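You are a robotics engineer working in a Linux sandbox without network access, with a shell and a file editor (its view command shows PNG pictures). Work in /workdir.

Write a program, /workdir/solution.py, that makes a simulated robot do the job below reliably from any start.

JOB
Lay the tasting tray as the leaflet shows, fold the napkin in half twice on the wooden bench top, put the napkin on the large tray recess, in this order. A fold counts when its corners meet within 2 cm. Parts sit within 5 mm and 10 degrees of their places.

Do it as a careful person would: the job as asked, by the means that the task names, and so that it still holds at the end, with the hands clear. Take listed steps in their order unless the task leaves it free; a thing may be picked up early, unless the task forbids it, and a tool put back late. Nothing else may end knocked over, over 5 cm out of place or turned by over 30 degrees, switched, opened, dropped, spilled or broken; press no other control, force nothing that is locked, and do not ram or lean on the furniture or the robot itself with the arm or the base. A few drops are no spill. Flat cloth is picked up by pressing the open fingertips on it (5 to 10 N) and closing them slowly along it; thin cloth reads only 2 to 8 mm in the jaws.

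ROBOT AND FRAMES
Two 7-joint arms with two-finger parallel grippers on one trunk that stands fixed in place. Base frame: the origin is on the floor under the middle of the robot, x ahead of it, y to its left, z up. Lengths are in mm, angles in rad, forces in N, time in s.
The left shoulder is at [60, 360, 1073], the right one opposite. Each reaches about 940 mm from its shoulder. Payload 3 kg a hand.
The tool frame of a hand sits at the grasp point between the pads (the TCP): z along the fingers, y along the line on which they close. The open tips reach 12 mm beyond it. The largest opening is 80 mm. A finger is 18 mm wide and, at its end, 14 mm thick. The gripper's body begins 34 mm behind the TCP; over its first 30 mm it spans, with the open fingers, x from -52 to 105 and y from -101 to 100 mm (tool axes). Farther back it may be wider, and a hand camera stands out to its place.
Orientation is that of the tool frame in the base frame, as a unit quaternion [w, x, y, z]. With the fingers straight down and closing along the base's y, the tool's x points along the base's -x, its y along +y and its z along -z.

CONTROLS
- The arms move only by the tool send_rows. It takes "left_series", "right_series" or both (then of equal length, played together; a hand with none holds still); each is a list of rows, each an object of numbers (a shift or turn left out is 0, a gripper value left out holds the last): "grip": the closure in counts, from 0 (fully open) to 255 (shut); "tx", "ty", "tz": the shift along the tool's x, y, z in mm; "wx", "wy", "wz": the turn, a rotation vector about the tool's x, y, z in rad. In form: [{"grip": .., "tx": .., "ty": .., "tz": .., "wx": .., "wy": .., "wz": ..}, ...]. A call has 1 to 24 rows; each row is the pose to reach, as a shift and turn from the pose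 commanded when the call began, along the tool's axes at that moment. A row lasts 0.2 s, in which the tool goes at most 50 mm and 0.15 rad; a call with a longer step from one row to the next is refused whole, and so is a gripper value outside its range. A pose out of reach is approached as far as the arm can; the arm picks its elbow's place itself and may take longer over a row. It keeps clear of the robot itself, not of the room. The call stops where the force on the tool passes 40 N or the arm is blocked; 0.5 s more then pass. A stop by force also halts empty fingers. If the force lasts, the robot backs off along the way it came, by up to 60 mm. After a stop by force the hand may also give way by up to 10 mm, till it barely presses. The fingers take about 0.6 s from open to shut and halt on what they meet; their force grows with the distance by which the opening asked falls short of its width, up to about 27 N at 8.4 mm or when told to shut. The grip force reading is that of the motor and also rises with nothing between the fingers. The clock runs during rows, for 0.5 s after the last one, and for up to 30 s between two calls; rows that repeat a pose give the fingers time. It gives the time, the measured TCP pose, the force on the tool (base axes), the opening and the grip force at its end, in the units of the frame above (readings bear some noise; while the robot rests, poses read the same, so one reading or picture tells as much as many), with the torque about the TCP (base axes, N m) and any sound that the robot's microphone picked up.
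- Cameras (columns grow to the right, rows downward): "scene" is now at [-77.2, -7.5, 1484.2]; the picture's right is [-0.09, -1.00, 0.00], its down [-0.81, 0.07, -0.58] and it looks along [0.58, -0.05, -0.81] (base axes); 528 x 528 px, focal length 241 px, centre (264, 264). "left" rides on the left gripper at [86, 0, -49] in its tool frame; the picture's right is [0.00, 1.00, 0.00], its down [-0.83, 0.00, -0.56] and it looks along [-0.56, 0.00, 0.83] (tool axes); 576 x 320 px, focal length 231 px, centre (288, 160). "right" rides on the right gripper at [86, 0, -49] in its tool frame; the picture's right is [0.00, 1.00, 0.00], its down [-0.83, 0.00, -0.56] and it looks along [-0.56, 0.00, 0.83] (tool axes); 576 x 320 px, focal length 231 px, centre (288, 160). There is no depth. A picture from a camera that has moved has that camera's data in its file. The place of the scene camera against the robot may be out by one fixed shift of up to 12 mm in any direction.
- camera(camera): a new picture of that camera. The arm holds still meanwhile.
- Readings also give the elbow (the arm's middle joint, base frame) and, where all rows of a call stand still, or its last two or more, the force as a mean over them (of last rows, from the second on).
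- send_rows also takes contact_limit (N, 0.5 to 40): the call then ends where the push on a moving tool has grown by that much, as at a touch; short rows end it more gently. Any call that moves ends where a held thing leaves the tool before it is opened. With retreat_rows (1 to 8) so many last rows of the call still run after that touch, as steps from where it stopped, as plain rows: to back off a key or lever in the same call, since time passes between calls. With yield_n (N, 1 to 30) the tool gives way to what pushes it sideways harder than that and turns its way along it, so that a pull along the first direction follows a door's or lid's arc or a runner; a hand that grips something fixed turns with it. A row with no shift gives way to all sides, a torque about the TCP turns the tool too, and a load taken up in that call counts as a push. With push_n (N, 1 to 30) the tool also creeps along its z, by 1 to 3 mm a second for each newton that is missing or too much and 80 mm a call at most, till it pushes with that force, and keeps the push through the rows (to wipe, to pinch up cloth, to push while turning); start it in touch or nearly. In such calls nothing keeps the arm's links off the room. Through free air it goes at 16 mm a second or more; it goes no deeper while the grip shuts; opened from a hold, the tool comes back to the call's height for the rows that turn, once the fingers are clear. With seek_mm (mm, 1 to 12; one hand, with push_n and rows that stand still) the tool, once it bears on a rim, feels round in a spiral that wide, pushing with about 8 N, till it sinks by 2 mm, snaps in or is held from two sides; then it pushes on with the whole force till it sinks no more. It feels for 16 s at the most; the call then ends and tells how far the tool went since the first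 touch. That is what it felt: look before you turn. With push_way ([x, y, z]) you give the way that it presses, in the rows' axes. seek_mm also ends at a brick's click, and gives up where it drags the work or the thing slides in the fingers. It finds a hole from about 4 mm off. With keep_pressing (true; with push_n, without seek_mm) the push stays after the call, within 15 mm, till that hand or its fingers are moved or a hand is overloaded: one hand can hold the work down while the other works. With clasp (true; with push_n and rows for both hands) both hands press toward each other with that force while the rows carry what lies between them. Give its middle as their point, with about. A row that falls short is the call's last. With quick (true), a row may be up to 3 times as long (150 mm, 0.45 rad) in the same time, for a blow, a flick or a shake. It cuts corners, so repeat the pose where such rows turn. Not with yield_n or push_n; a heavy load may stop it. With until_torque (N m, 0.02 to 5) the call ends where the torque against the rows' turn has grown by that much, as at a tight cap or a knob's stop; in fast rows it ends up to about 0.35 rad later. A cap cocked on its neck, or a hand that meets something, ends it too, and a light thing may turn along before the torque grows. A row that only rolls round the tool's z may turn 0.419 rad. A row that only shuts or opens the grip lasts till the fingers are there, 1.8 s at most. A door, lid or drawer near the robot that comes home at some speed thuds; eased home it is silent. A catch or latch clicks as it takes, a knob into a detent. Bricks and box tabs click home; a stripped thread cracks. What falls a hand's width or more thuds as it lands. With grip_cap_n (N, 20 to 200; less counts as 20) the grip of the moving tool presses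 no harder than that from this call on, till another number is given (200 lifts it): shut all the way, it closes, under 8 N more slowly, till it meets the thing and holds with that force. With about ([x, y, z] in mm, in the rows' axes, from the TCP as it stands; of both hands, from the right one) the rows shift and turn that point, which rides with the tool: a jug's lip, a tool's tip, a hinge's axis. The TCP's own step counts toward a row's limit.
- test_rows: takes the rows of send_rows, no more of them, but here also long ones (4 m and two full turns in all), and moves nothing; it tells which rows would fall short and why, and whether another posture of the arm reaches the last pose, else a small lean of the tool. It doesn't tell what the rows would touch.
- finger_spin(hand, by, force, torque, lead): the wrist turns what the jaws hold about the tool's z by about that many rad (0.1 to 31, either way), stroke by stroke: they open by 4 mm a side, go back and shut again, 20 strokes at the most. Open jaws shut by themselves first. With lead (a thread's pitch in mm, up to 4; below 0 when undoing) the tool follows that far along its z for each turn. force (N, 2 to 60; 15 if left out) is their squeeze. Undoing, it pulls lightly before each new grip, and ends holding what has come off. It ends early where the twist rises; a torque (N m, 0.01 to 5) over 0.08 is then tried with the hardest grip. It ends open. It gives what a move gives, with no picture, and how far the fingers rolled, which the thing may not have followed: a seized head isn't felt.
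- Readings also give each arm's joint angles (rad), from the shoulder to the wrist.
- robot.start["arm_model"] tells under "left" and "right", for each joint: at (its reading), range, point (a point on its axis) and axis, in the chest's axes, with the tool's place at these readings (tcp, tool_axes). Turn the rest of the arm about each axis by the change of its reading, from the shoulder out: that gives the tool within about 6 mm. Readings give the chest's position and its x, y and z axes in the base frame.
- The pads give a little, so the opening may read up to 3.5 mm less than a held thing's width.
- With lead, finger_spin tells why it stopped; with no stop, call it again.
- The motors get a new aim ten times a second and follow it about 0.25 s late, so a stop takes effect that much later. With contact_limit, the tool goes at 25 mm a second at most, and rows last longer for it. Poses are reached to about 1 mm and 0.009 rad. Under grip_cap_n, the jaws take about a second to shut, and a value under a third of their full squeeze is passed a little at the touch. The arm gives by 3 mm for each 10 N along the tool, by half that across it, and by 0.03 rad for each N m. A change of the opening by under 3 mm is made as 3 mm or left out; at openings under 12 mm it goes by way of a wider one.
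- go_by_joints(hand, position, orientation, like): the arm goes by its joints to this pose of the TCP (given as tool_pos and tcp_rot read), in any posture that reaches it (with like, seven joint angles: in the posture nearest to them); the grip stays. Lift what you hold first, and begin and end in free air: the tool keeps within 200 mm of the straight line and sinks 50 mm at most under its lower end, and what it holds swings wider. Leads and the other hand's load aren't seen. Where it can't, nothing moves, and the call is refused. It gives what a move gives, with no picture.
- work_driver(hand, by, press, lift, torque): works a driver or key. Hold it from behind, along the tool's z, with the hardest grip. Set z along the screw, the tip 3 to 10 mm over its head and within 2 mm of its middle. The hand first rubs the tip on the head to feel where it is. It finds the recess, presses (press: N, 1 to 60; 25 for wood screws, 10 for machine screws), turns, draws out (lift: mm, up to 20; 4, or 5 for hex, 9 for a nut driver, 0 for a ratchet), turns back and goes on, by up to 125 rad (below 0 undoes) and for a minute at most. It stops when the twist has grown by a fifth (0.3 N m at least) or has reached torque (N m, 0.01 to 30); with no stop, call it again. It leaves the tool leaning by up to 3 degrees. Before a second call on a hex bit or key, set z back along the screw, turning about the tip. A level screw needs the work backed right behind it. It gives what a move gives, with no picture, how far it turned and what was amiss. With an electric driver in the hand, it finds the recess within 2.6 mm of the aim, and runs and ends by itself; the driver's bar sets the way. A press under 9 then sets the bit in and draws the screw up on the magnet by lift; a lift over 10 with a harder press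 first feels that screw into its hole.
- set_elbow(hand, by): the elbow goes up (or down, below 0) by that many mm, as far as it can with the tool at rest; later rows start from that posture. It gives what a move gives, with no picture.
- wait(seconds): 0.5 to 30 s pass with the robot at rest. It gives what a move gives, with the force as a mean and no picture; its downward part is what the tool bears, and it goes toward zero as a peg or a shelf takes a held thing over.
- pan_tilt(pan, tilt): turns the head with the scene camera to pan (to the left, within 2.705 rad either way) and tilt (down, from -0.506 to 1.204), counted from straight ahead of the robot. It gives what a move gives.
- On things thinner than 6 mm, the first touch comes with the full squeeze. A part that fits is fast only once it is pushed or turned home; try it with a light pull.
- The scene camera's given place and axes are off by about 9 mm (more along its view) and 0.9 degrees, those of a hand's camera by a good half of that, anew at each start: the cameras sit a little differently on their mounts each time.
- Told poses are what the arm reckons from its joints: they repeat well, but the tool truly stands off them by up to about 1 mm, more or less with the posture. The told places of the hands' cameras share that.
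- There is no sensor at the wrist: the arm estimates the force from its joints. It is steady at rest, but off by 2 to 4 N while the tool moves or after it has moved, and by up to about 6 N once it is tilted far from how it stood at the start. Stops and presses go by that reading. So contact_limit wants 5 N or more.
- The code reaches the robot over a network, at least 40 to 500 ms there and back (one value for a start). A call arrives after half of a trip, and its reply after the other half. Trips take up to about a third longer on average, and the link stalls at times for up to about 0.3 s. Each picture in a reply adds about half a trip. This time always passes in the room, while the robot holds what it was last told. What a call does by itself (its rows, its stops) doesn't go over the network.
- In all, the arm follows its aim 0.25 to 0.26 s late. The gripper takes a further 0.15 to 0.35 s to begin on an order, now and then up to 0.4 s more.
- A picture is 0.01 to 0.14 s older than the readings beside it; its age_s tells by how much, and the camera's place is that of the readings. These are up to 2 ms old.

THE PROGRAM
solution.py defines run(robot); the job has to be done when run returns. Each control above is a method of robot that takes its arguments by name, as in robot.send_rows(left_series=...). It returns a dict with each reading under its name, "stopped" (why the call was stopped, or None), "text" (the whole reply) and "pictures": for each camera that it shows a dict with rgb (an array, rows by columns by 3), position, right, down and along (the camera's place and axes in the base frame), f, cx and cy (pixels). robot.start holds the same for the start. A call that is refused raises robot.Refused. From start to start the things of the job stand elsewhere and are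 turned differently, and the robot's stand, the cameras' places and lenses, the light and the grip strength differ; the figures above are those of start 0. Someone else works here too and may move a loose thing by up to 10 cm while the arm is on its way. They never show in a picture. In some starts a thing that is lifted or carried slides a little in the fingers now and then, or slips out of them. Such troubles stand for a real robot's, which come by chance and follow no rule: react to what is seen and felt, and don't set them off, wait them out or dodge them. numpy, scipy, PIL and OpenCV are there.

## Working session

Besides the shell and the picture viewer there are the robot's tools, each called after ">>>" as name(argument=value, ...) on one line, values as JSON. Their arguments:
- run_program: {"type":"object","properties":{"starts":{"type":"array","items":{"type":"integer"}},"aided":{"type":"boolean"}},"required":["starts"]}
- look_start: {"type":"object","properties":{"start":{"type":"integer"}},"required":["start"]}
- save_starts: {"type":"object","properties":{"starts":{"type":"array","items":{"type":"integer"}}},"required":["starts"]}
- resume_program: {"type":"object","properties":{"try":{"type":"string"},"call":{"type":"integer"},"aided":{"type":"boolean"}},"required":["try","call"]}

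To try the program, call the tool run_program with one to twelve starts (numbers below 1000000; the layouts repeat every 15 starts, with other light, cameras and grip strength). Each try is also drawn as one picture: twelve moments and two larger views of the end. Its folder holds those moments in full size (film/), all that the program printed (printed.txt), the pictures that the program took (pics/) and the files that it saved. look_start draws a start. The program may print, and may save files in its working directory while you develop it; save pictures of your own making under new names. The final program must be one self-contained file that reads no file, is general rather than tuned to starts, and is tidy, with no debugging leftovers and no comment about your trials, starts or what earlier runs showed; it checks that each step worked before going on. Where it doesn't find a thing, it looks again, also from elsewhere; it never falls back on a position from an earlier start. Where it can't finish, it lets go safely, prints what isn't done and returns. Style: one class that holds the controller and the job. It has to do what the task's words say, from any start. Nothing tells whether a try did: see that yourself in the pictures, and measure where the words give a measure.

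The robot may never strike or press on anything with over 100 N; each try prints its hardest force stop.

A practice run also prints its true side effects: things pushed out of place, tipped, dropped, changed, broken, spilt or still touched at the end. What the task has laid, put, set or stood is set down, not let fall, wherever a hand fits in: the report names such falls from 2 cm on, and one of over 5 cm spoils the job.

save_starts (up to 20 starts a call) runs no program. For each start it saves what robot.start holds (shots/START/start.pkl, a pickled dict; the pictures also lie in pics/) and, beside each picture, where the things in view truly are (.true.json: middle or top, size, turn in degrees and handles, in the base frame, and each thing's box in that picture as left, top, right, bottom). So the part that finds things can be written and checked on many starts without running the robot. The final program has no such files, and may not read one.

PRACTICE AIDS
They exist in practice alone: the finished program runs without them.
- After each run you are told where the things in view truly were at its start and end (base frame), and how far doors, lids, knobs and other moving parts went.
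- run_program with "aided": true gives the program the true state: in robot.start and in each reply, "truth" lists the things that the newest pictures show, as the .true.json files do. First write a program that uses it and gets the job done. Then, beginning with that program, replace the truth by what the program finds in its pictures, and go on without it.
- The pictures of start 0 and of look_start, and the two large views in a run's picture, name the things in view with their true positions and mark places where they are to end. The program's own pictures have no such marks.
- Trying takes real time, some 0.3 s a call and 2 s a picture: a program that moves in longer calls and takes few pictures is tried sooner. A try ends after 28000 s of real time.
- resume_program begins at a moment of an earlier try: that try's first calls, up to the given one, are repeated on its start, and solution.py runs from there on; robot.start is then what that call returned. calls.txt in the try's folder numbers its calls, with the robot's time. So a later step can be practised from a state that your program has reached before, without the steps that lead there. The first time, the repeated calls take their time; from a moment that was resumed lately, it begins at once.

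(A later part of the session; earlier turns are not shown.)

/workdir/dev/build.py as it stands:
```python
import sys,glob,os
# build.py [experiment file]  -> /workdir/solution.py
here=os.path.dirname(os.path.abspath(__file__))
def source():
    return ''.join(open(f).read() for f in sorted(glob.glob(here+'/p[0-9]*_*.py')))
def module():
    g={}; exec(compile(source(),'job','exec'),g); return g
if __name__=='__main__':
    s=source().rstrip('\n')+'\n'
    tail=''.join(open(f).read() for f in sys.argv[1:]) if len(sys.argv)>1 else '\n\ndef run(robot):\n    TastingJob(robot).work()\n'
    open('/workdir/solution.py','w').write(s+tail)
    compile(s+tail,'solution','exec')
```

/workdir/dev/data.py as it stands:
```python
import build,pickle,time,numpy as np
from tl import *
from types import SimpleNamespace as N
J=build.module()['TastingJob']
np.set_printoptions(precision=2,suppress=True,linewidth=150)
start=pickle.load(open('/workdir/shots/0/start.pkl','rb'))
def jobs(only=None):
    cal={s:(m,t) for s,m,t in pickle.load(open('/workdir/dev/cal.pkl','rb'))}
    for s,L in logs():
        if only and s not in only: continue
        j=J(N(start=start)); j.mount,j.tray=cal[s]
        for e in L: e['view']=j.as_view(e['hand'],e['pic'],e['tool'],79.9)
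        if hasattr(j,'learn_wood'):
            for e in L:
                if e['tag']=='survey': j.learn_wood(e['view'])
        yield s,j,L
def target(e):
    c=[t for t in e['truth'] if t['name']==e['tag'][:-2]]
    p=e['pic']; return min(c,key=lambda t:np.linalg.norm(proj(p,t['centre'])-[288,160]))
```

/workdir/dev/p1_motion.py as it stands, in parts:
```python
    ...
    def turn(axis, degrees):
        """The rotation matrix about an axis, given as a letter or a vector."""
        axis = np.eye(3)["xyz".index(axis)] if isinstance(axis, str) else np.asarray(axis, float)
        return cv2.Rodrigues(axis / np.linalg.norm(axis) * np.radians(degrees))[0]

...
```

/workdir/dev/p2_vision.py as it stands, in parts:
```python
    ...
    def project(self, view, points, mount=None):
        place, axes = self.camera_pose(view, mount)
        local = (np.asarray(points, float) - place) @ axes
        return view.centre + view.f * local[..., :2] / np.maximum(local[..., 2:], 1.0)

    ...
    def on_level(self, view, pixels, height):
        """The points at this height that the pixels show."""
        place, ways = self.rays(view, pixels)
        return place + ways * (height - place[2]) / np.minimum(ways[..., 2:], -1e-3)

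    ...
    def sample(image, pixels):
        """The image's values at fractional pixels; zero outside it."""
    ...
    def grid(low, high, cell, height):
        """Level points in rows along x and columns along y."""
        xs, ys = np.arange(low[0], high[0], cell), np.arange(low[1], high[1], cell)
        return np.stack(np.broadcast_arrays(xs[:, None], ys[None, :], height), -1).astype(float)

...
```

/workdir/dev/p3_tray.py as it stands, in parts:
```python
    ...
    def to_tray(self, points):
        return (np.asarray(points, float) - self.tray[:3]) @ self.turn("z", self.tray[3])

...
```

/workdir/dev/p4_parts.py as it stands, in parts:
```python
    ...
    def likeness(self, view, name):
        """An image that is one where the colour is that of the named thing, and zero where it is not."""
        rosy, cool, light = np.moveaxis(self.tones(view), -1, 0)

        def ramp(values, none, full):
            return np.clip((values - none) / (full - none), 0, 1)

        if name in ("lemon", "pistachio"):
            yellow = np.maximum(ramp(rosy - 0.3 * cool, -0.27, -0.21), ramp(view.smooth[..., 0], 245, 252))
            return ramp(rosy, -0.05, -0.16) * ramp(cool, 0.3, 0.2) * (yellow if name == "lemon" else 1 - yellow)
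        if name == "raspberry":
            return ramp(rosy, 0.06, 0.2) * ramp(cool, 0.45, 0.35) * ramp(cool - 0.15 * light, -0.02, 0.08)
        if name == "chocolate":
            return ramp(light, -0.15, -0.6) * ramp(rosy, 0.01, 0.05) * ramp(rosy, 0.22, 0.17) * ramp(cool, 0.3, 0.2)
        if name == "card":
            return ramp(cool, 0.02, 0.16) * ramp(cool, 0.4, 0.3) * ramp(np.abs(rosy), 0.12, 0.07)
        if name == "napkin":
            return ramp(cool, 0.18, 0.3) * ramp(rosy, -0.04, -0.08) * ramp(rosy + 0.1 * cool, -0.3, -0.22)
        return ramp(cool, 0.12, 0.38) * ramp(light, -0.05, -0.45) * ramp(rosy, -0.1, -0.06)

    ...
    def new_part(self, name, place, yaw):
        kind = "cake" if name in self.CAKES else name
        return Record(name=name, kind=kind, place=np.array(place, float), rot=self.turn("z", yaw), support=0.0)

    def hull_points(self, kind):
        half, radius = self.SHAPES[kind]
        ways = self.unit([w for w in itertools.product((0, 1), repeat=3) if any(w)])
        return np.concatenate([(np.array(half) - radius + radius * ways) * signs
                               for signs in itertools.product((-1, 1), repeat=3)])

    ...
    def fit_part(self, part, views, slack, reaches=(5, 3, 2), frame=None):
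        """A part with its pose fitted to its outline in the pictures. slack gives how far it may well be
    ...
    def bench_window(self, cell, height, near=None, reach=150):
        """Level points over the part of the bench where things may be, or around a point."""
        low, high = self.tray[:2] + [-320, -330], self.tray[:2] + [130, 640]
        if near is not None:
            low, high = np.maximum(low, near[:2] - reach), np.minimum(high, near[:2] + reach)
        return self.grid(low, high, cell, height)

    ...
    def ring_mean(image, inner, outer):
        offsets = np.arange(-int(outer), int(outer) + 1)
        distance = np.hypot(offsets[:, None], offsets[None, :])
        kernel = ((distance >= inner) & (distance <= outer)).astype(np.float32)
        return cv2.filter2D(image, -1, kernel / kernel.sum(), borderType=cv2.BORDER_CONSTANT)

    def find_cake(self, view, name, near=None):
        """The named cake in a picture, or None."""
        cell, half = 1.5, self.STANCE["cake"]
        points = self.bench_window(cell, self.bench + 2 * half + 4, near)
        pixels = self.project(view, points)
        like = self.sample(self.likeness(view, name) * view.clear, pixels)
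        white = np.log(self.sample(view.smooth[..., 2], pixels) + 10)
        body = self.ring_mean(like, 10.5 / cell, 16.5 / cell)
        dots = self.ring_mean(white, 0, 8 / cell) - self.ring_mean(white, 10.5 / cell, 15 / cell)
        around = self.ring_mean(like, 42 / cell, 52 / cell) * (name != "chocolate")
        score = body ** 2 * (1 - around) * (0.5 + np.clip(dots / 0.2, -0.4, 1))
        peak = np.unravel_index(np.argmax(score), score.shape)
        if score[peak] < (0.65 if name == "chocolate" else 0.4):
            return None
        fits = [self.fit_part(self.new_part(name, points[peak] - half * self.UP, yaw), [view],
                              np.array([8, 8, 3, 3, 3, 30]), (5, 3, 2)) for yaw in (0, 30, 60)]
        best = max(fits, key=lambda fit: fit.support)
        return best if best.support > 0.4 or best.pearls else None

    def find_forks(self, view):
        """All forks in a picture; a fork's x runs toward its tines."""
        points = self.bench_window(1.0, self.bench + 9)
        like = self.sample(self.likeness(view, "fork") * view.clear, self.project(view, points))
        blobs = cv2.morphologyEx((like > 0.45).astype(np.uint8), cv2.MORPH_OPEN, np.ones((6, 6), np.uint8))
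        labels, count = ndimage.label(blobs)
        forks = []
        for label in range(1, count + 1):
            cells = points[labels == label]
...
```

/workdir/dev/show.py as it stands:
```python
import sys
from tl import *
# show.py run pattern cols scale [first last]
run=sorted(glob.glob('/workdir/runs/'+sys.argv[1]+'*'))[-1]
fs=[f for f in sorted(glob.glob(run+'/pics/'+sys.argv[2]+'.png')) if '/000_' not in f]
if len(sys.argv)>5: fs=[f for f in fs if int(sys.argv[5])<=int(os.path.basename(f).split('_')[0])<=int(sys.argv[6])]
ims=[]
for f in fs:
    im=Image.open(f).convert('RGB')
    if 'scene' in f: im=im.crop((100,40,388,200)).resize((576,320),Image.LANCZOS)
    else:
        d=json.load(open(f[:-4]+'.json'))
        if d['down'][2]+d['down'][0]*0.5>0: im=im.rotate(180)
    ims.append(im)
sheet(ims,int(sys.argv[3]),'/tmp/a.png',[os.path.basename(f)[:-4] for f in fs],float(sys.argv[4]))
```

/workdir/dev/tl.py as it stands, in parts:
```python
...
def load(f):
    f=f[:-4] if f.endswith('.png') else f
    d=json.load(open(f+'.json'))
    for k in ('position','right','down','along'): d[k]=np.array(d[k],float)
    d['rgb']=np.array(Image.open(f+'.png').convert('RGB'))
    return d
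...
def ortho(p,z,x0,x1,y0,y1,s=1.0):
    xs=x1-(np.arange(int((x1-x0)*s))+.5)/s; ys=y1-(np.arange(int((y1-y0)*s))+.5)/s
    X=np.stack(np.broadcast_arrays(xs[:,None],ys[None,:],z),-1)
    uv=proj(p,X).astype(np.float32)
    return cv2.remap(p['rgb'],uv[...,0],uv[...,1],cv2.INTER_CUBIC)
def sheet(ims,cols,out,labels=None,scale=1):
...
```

View /tmp/a.png

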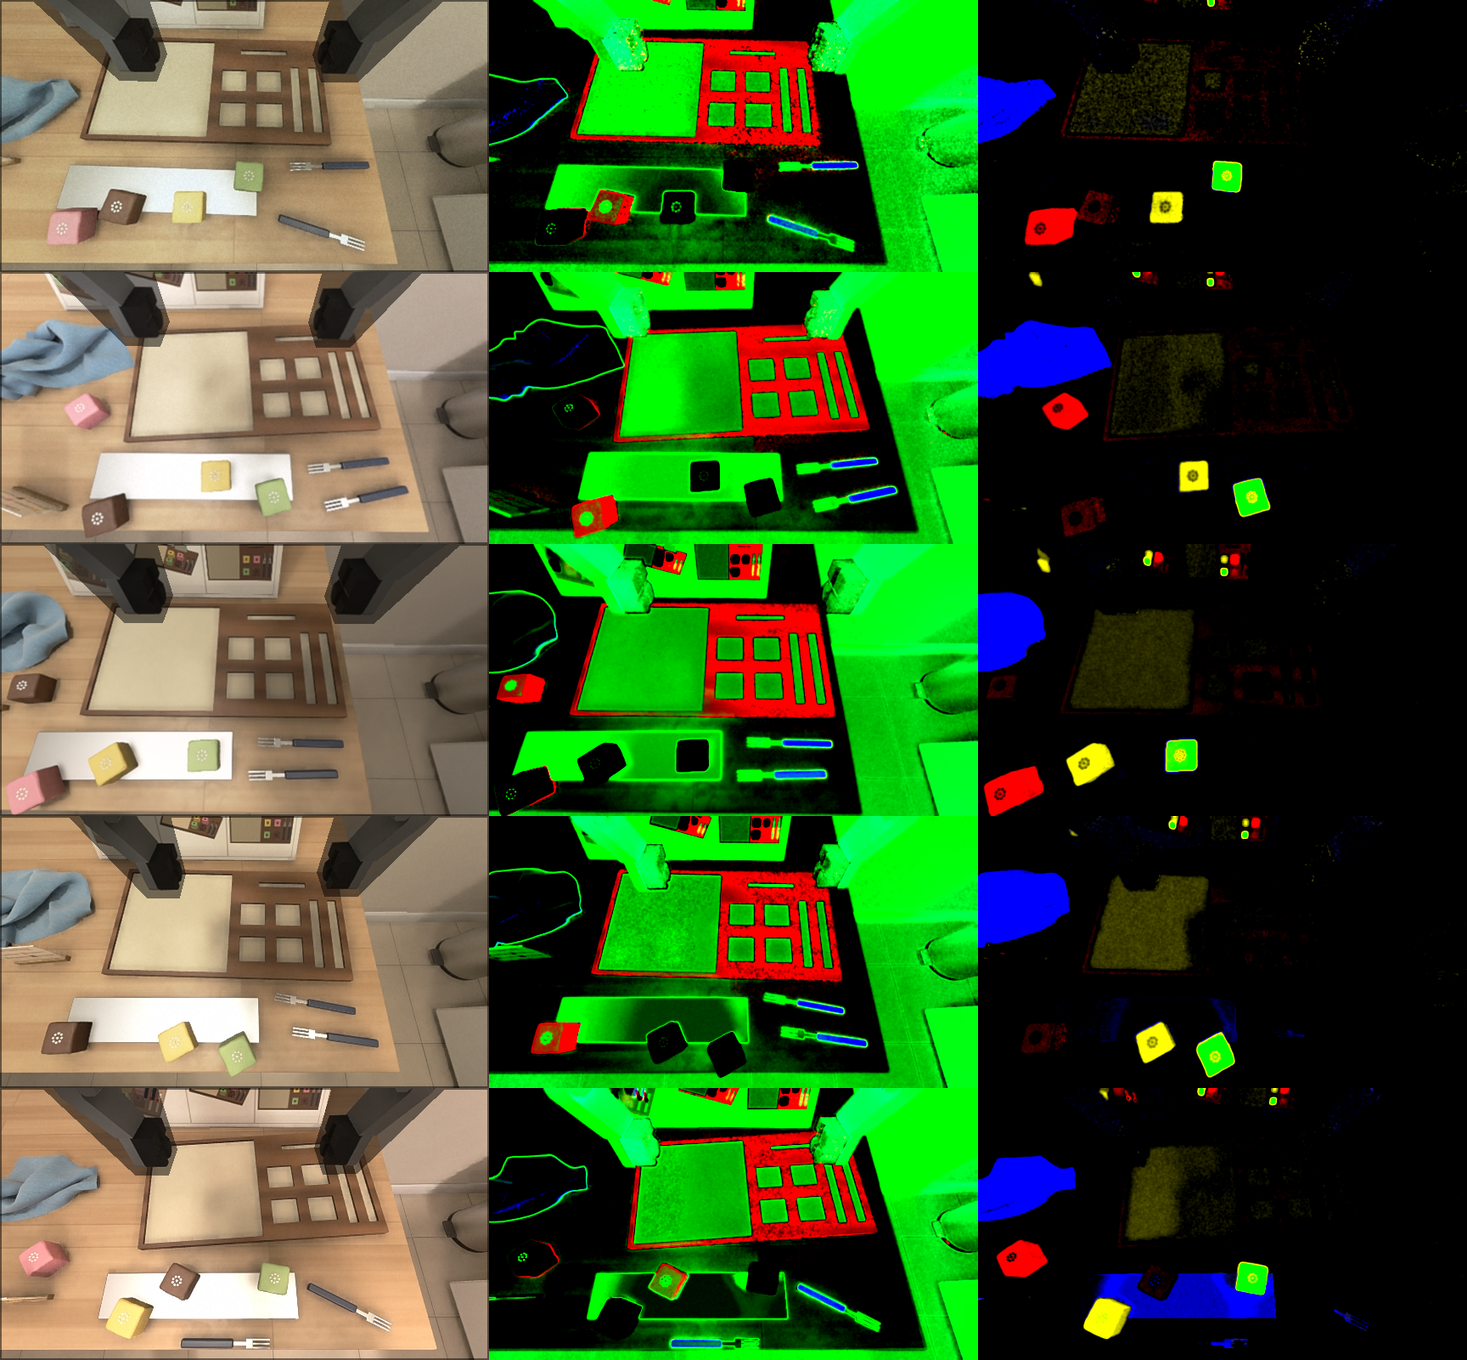

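```bash
cd /workdir/dev; python3 - <<'EOF'
s=open('p4_parts.py').read()
a=s.index("    def find_cake"); b=s.index("    def find_forks")
s=s[:a]+'''    def shows_tray_wood(self, view, pixels):
        """Whether the pixels look onto the tray's dark wood, which is as brown as the chocolate cake."""
        local = self.to_tray(self.on_level(view, pixels, self.tray[2]))[..., :2]
        recess = np.array(self.HOLLOWS["napkin"])
        return (np.abs(local) < self.TRAY_HALF + 7).all(-1) & ~(np.abs(local - recess[:2]) < recess[2:] - 7).all(-1)

    def find_cake(self, view, name, near=None):
        """The named cake in a picture, or None."""
        cell, half = 1.5, self.STANCE["cake"]
        points = self.bench_window(cell, self.bench + 2 * half + 4, near)
        pixels = self.project(view, points)
        seen = self.sample(view.clear, pixels)
        like = self.sample(self.likeness(view, name), pixels) * seen
        guesses = []
        if name == "chocolate":
            white = np.log(self.sample(view.smooth[..., 2], pixels) + 10)
            rim = self.ring_mean(white, 10.5 / cell, 16.5 / cell)
            rough = np.sqrt(np.abs(self.ring_mean(white ** 2, 10.5 / cell, 16.5 / cell) - rim ** 2))
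            dots = (self.ring_mean(white, 0, 8 / cell) - rim - 2 * rough) * self.ring_mean(like, 10.5 / cell, 16 / cell)
            peak = np.unravel_index(np.argmax(dots), dots.shape)
            if dots[peak] > 0.1:
                guesses += [(points[peak], yaw) for yaw in (0, 30, 60)]
            seen = seen * ~self.shows_tray_wood(view, pixels)
        body = self.ring_mean(like * seen, 0, 19 / cell) - self.ring_mean(like * seen, 48 / cell, 54 / cell)
        peak = np.unravel_index(np.argmax(body), body.shape)
        if body[peak] > 0.35:
            window = tuple(slice(max(k - 55, 0), k + 56) for k in peak)
            evidence = ((like - 0.4) * seen)[window].astype(np.float32)
            best = (-np.inf,)
            for yaw in range(0, 90, 10):
                corners = points[peak] - half * self.UP + self.hull_points("cake") @ self.turn("z", yaw).T
                shadow = (self.on_level(view, self.project(view, corners), points[peak][2]) - points[peak]) / cell
                kernel = np.zeros((81, 81), np.float32)
                cv2.fillConvexPoly(kernel, cv2.convexHull(np.round(shadow[:, 1::-1] + 40).astype(np.int32)), 1.0)
                scores = cv2.filter2D(evidence, -1, kernel, borderType=cv2.BORDER_CONSTANT)
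                spot = np.unravel_index(np.argmax(scores), scores.shape)
                best = max(best, (scores[spot], points[window][spot], yaw), key=lambda entry: entry[0])
            guesses.append(best[1:])
        fits = [self.fit_part(self.new_part(name, top - half * self.UP, yaw), [view], np.array([8, 8, 4, 5, 5, 20]))
                for top, yaw in guesses]
        fits = [fit for fit in fits if fit.support > 0.55 or (fit.pearls and fit.support > 0.15)]
        return max(fits, key=lambda fit: fit.support + 0.3 * fit.pearls, default=None)

'''+s[b:]
s=s.replace("return ramp(light, -0.15, -0.6) * ramp(rosy, 0.01, 0.05) * ramp(rosy, 0.22, 0.17) * ramp(cool, 0.3, 0.2)",
"return ramp(light, -0.05, -0.4) * ramp(rosy, 0.01, 0.05) * ramp(rosy, 0.22, 0.17) * ramp(cool, 0.36, 0.28)")
s=s.replace("return ramp(cool, 0.18, 0.3) * ramp(rosy, -0.04, -0.08) * ramp(rosy + 0.1 * cool, -0.3, -0.22)",
"return (ramp(cool, 0.18, 0.3) * ramp(rosy, -0.04, -0.08) * ramp(rosy + 0.1 * cool, -0.3, -0.22)\n                    * ramp(view.smooth[..., 0], 235, 215))")
s=s.replace("return ramp(rosy, -0.05, -0.16) * ramp(cool, 0.3, 0.2)","return ramp(rosy, -0.07, -0.16) * ramp(cool, 0.24, 0.14)")
s=s.replace("return ramp(rosy, 0.06, 0.2)","return ramp(rosy, 0.1, 0.21)")
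open('p4_parts.py','w').write(s)
EOF
python3 t_parts.py
```

```text
1 r lemo 1.4 -0d 0.95 | rasp 3.7 0d 0.85 | pist 0.4 -0d 0.97 | choc 0.6 -0d 0.96 | fork 1.0 -0d 1.00 | fork 0.7 0d 1.00
1 l lemo 0.9 -1d 1.00 | rasp 0.8 0d 0.58 | choc 1.1 0d 0.96
2 r lemo 1.7 -1d 0.98 | rasp 2.3 1d 0.93 | pist 1.7 1d 1.00 | choc 6.2 1d 1.00 | fork 1.3 -0d 1.00 | fork 1.0 0d 1.00
2 l lemo 1.8 1d 0.95 | rasp 1.9 1d 0.87 | pist 2.2 -2d 0.95 | choc 2.9 0d 0.88
4 r lemo 1.0 0d 1.00 | rasp 5.5 0d 0.90 | pist 0.5 1d 1.00 | choc 2.7 2d 0.98 | fork 1.1 0d 0.97 | fork 2.1 0d 0.97
4 l rasp 3.4 -4d 0.90 | choc 3.6 -1d 0.98
5 r lemo 1.6 -1d 1.00 | rasp 1.7 -0d 0.90 | pist 4.0 2d 0.91 | choc 1.0 1d 0.78 | fork 1.6 0d 0.91 | fork 2.0 -0d 0.97
5 l pist 12.4 -1d 0.76 | choc 3.1 -13d 0.90
6 r lemo 5.4 1d 0.93 | rasp 1.3 2d 0.88 | pist 0.7 0d 1.00 | fork 0.9 -0d 1.00 | fork 0.5 -0d 1.00
6 l lemo 1.3 -0d 1.00 | rasp 2.3 -1d 0.86 | choc 0.6 -1d 1.00
7 r lemo 0.3 0d 0.93 | rasp 4.5 -2d 1.00 | pist 0.4 -1d 1.00 | choc 4.1 -0d 1.00 | fork 0.5 -0d 1.00 | fork 0.2 -0d 1.00
7 l lemo 0.5 0d 0.96 | rasp 1.3 2d 0.72 | pist 2.8 -1d 1.00 | choc 2.1 0d 0.89
no card 7
9 r lemo 2.1 -0d 0.79 | pist 6.5 1d 0.69 | choc 1.0 -1d 1.00 | fork 1.0 0d 1.00 | fork 0.9 0d 1.00
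9 l lemo 3.1 0d 0.96 | rasp 2.0 -1d 0.97 | choc 0.3 1d 1.00
10 r lemo 1.2 2d 0.76 | rasp 3.0 1d 0.98 | pist 1.3 -0d 0.95 | choc 4.9 2d 0.95 | fork 2.2 1d 1.00 | fork 0.9 0d 1.00
10 l lemo 5.0 3d 0.83 | rasp 1.5 0d 0.72 | choc 4.0 -0d 1.00
no card 10
13 r lemo 0.6 0d 0.96 | rasp 6.3 -0d 0.91 | pist 0.3 -0d 0.97 | choc 1.0 1d 1.00 | fork 0.3 -0d 1.00
13 l lemo 2.0 4d 0.96 | rasp 2.0 -1d 0.97 | choc 7.7 1d 1.00
14 r lemo 0.4 -1d 0.98 | rasp 6.0 -1d 0.94 | pist 0.5 0d 1.00 | choc 1.5 0d 0.77 | fork 1.1 0d 1.00 | fork 0.2 -0d 1.00
14 l lemo 1.4 -2d 0.91 | rasp 0.8 -1d 0.89 | choc 2.2 -1d 1.00
no card 14
cake 39 
 mean [-0.52  0.13  0.5   0.01  0.91  0.9   1.92  7.18] 
 std [0.79 0.63 0.98 0.51 2.23 0.07 0.27 4.18] 
 min [-2.48 -1.38 -3.02 -0.9  -3.77  0.74  1.    1.  ] 
 max [ 1.06  1.22  2.4   1.09  7.08  1.    2.   14.  ]
fork 20 
 mean [ 0.03  0.41 -0.21 -0.06  0.    0.97  1.    7.1 ] 
 std [0.46 0.69 0.57 0.25 0.   0.03 0.   4.16] 
 min [-0.6  -1.23 -1.5  -0.48  0.    0.9   1.    1.  ] 
 max [ 1.12  1.26  0.86  0.61  0.    1.    1.   14.  ]
card 7 
 mean [-0.15  0.21  4.84  0.05  0.    0.95  0.57  5.71] 
 std [0.3  0.62 0.35 0.31 0.   0.06 0.1  3.84] 
 min [-0.61 -0.85  4.35 -0.57  0.    0.81  0.44  1.  ] 
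 max [ 0.43  1.06  5.52  0.35  0.    1.    0.72 13.  ]
2.1573617458343506
```

```bash
cd /workdir/dev
python3 -c "
from data import *
ims=[]
for s in range(15):
    d=pickle.load(open(f'../shots/{s}/start.pkl','rb'))
    t=[t for t in json.load(open(f'../shots/{s}/pics/000_scene.true.json'))['things'] if t['name']=='tasting tray'][0]['centre']
    box=(t[0]+40,t[0]+300,t[1]-250,t[1]+450)
    acc=[ortho(d['pictures'][c],740,*box,.55) for c in ('left','right')]
    im=np.where(acc[1].sum(-1,keepdims=True)>0,acc[1],acc[0]); im[:,:190]=acc[0][:,:190]
    ims.append(grid(im,40,300,-250,450,.55,50))
sheet(ims,4,'/tmp/a.png')
"
```

```text
(no output)
```

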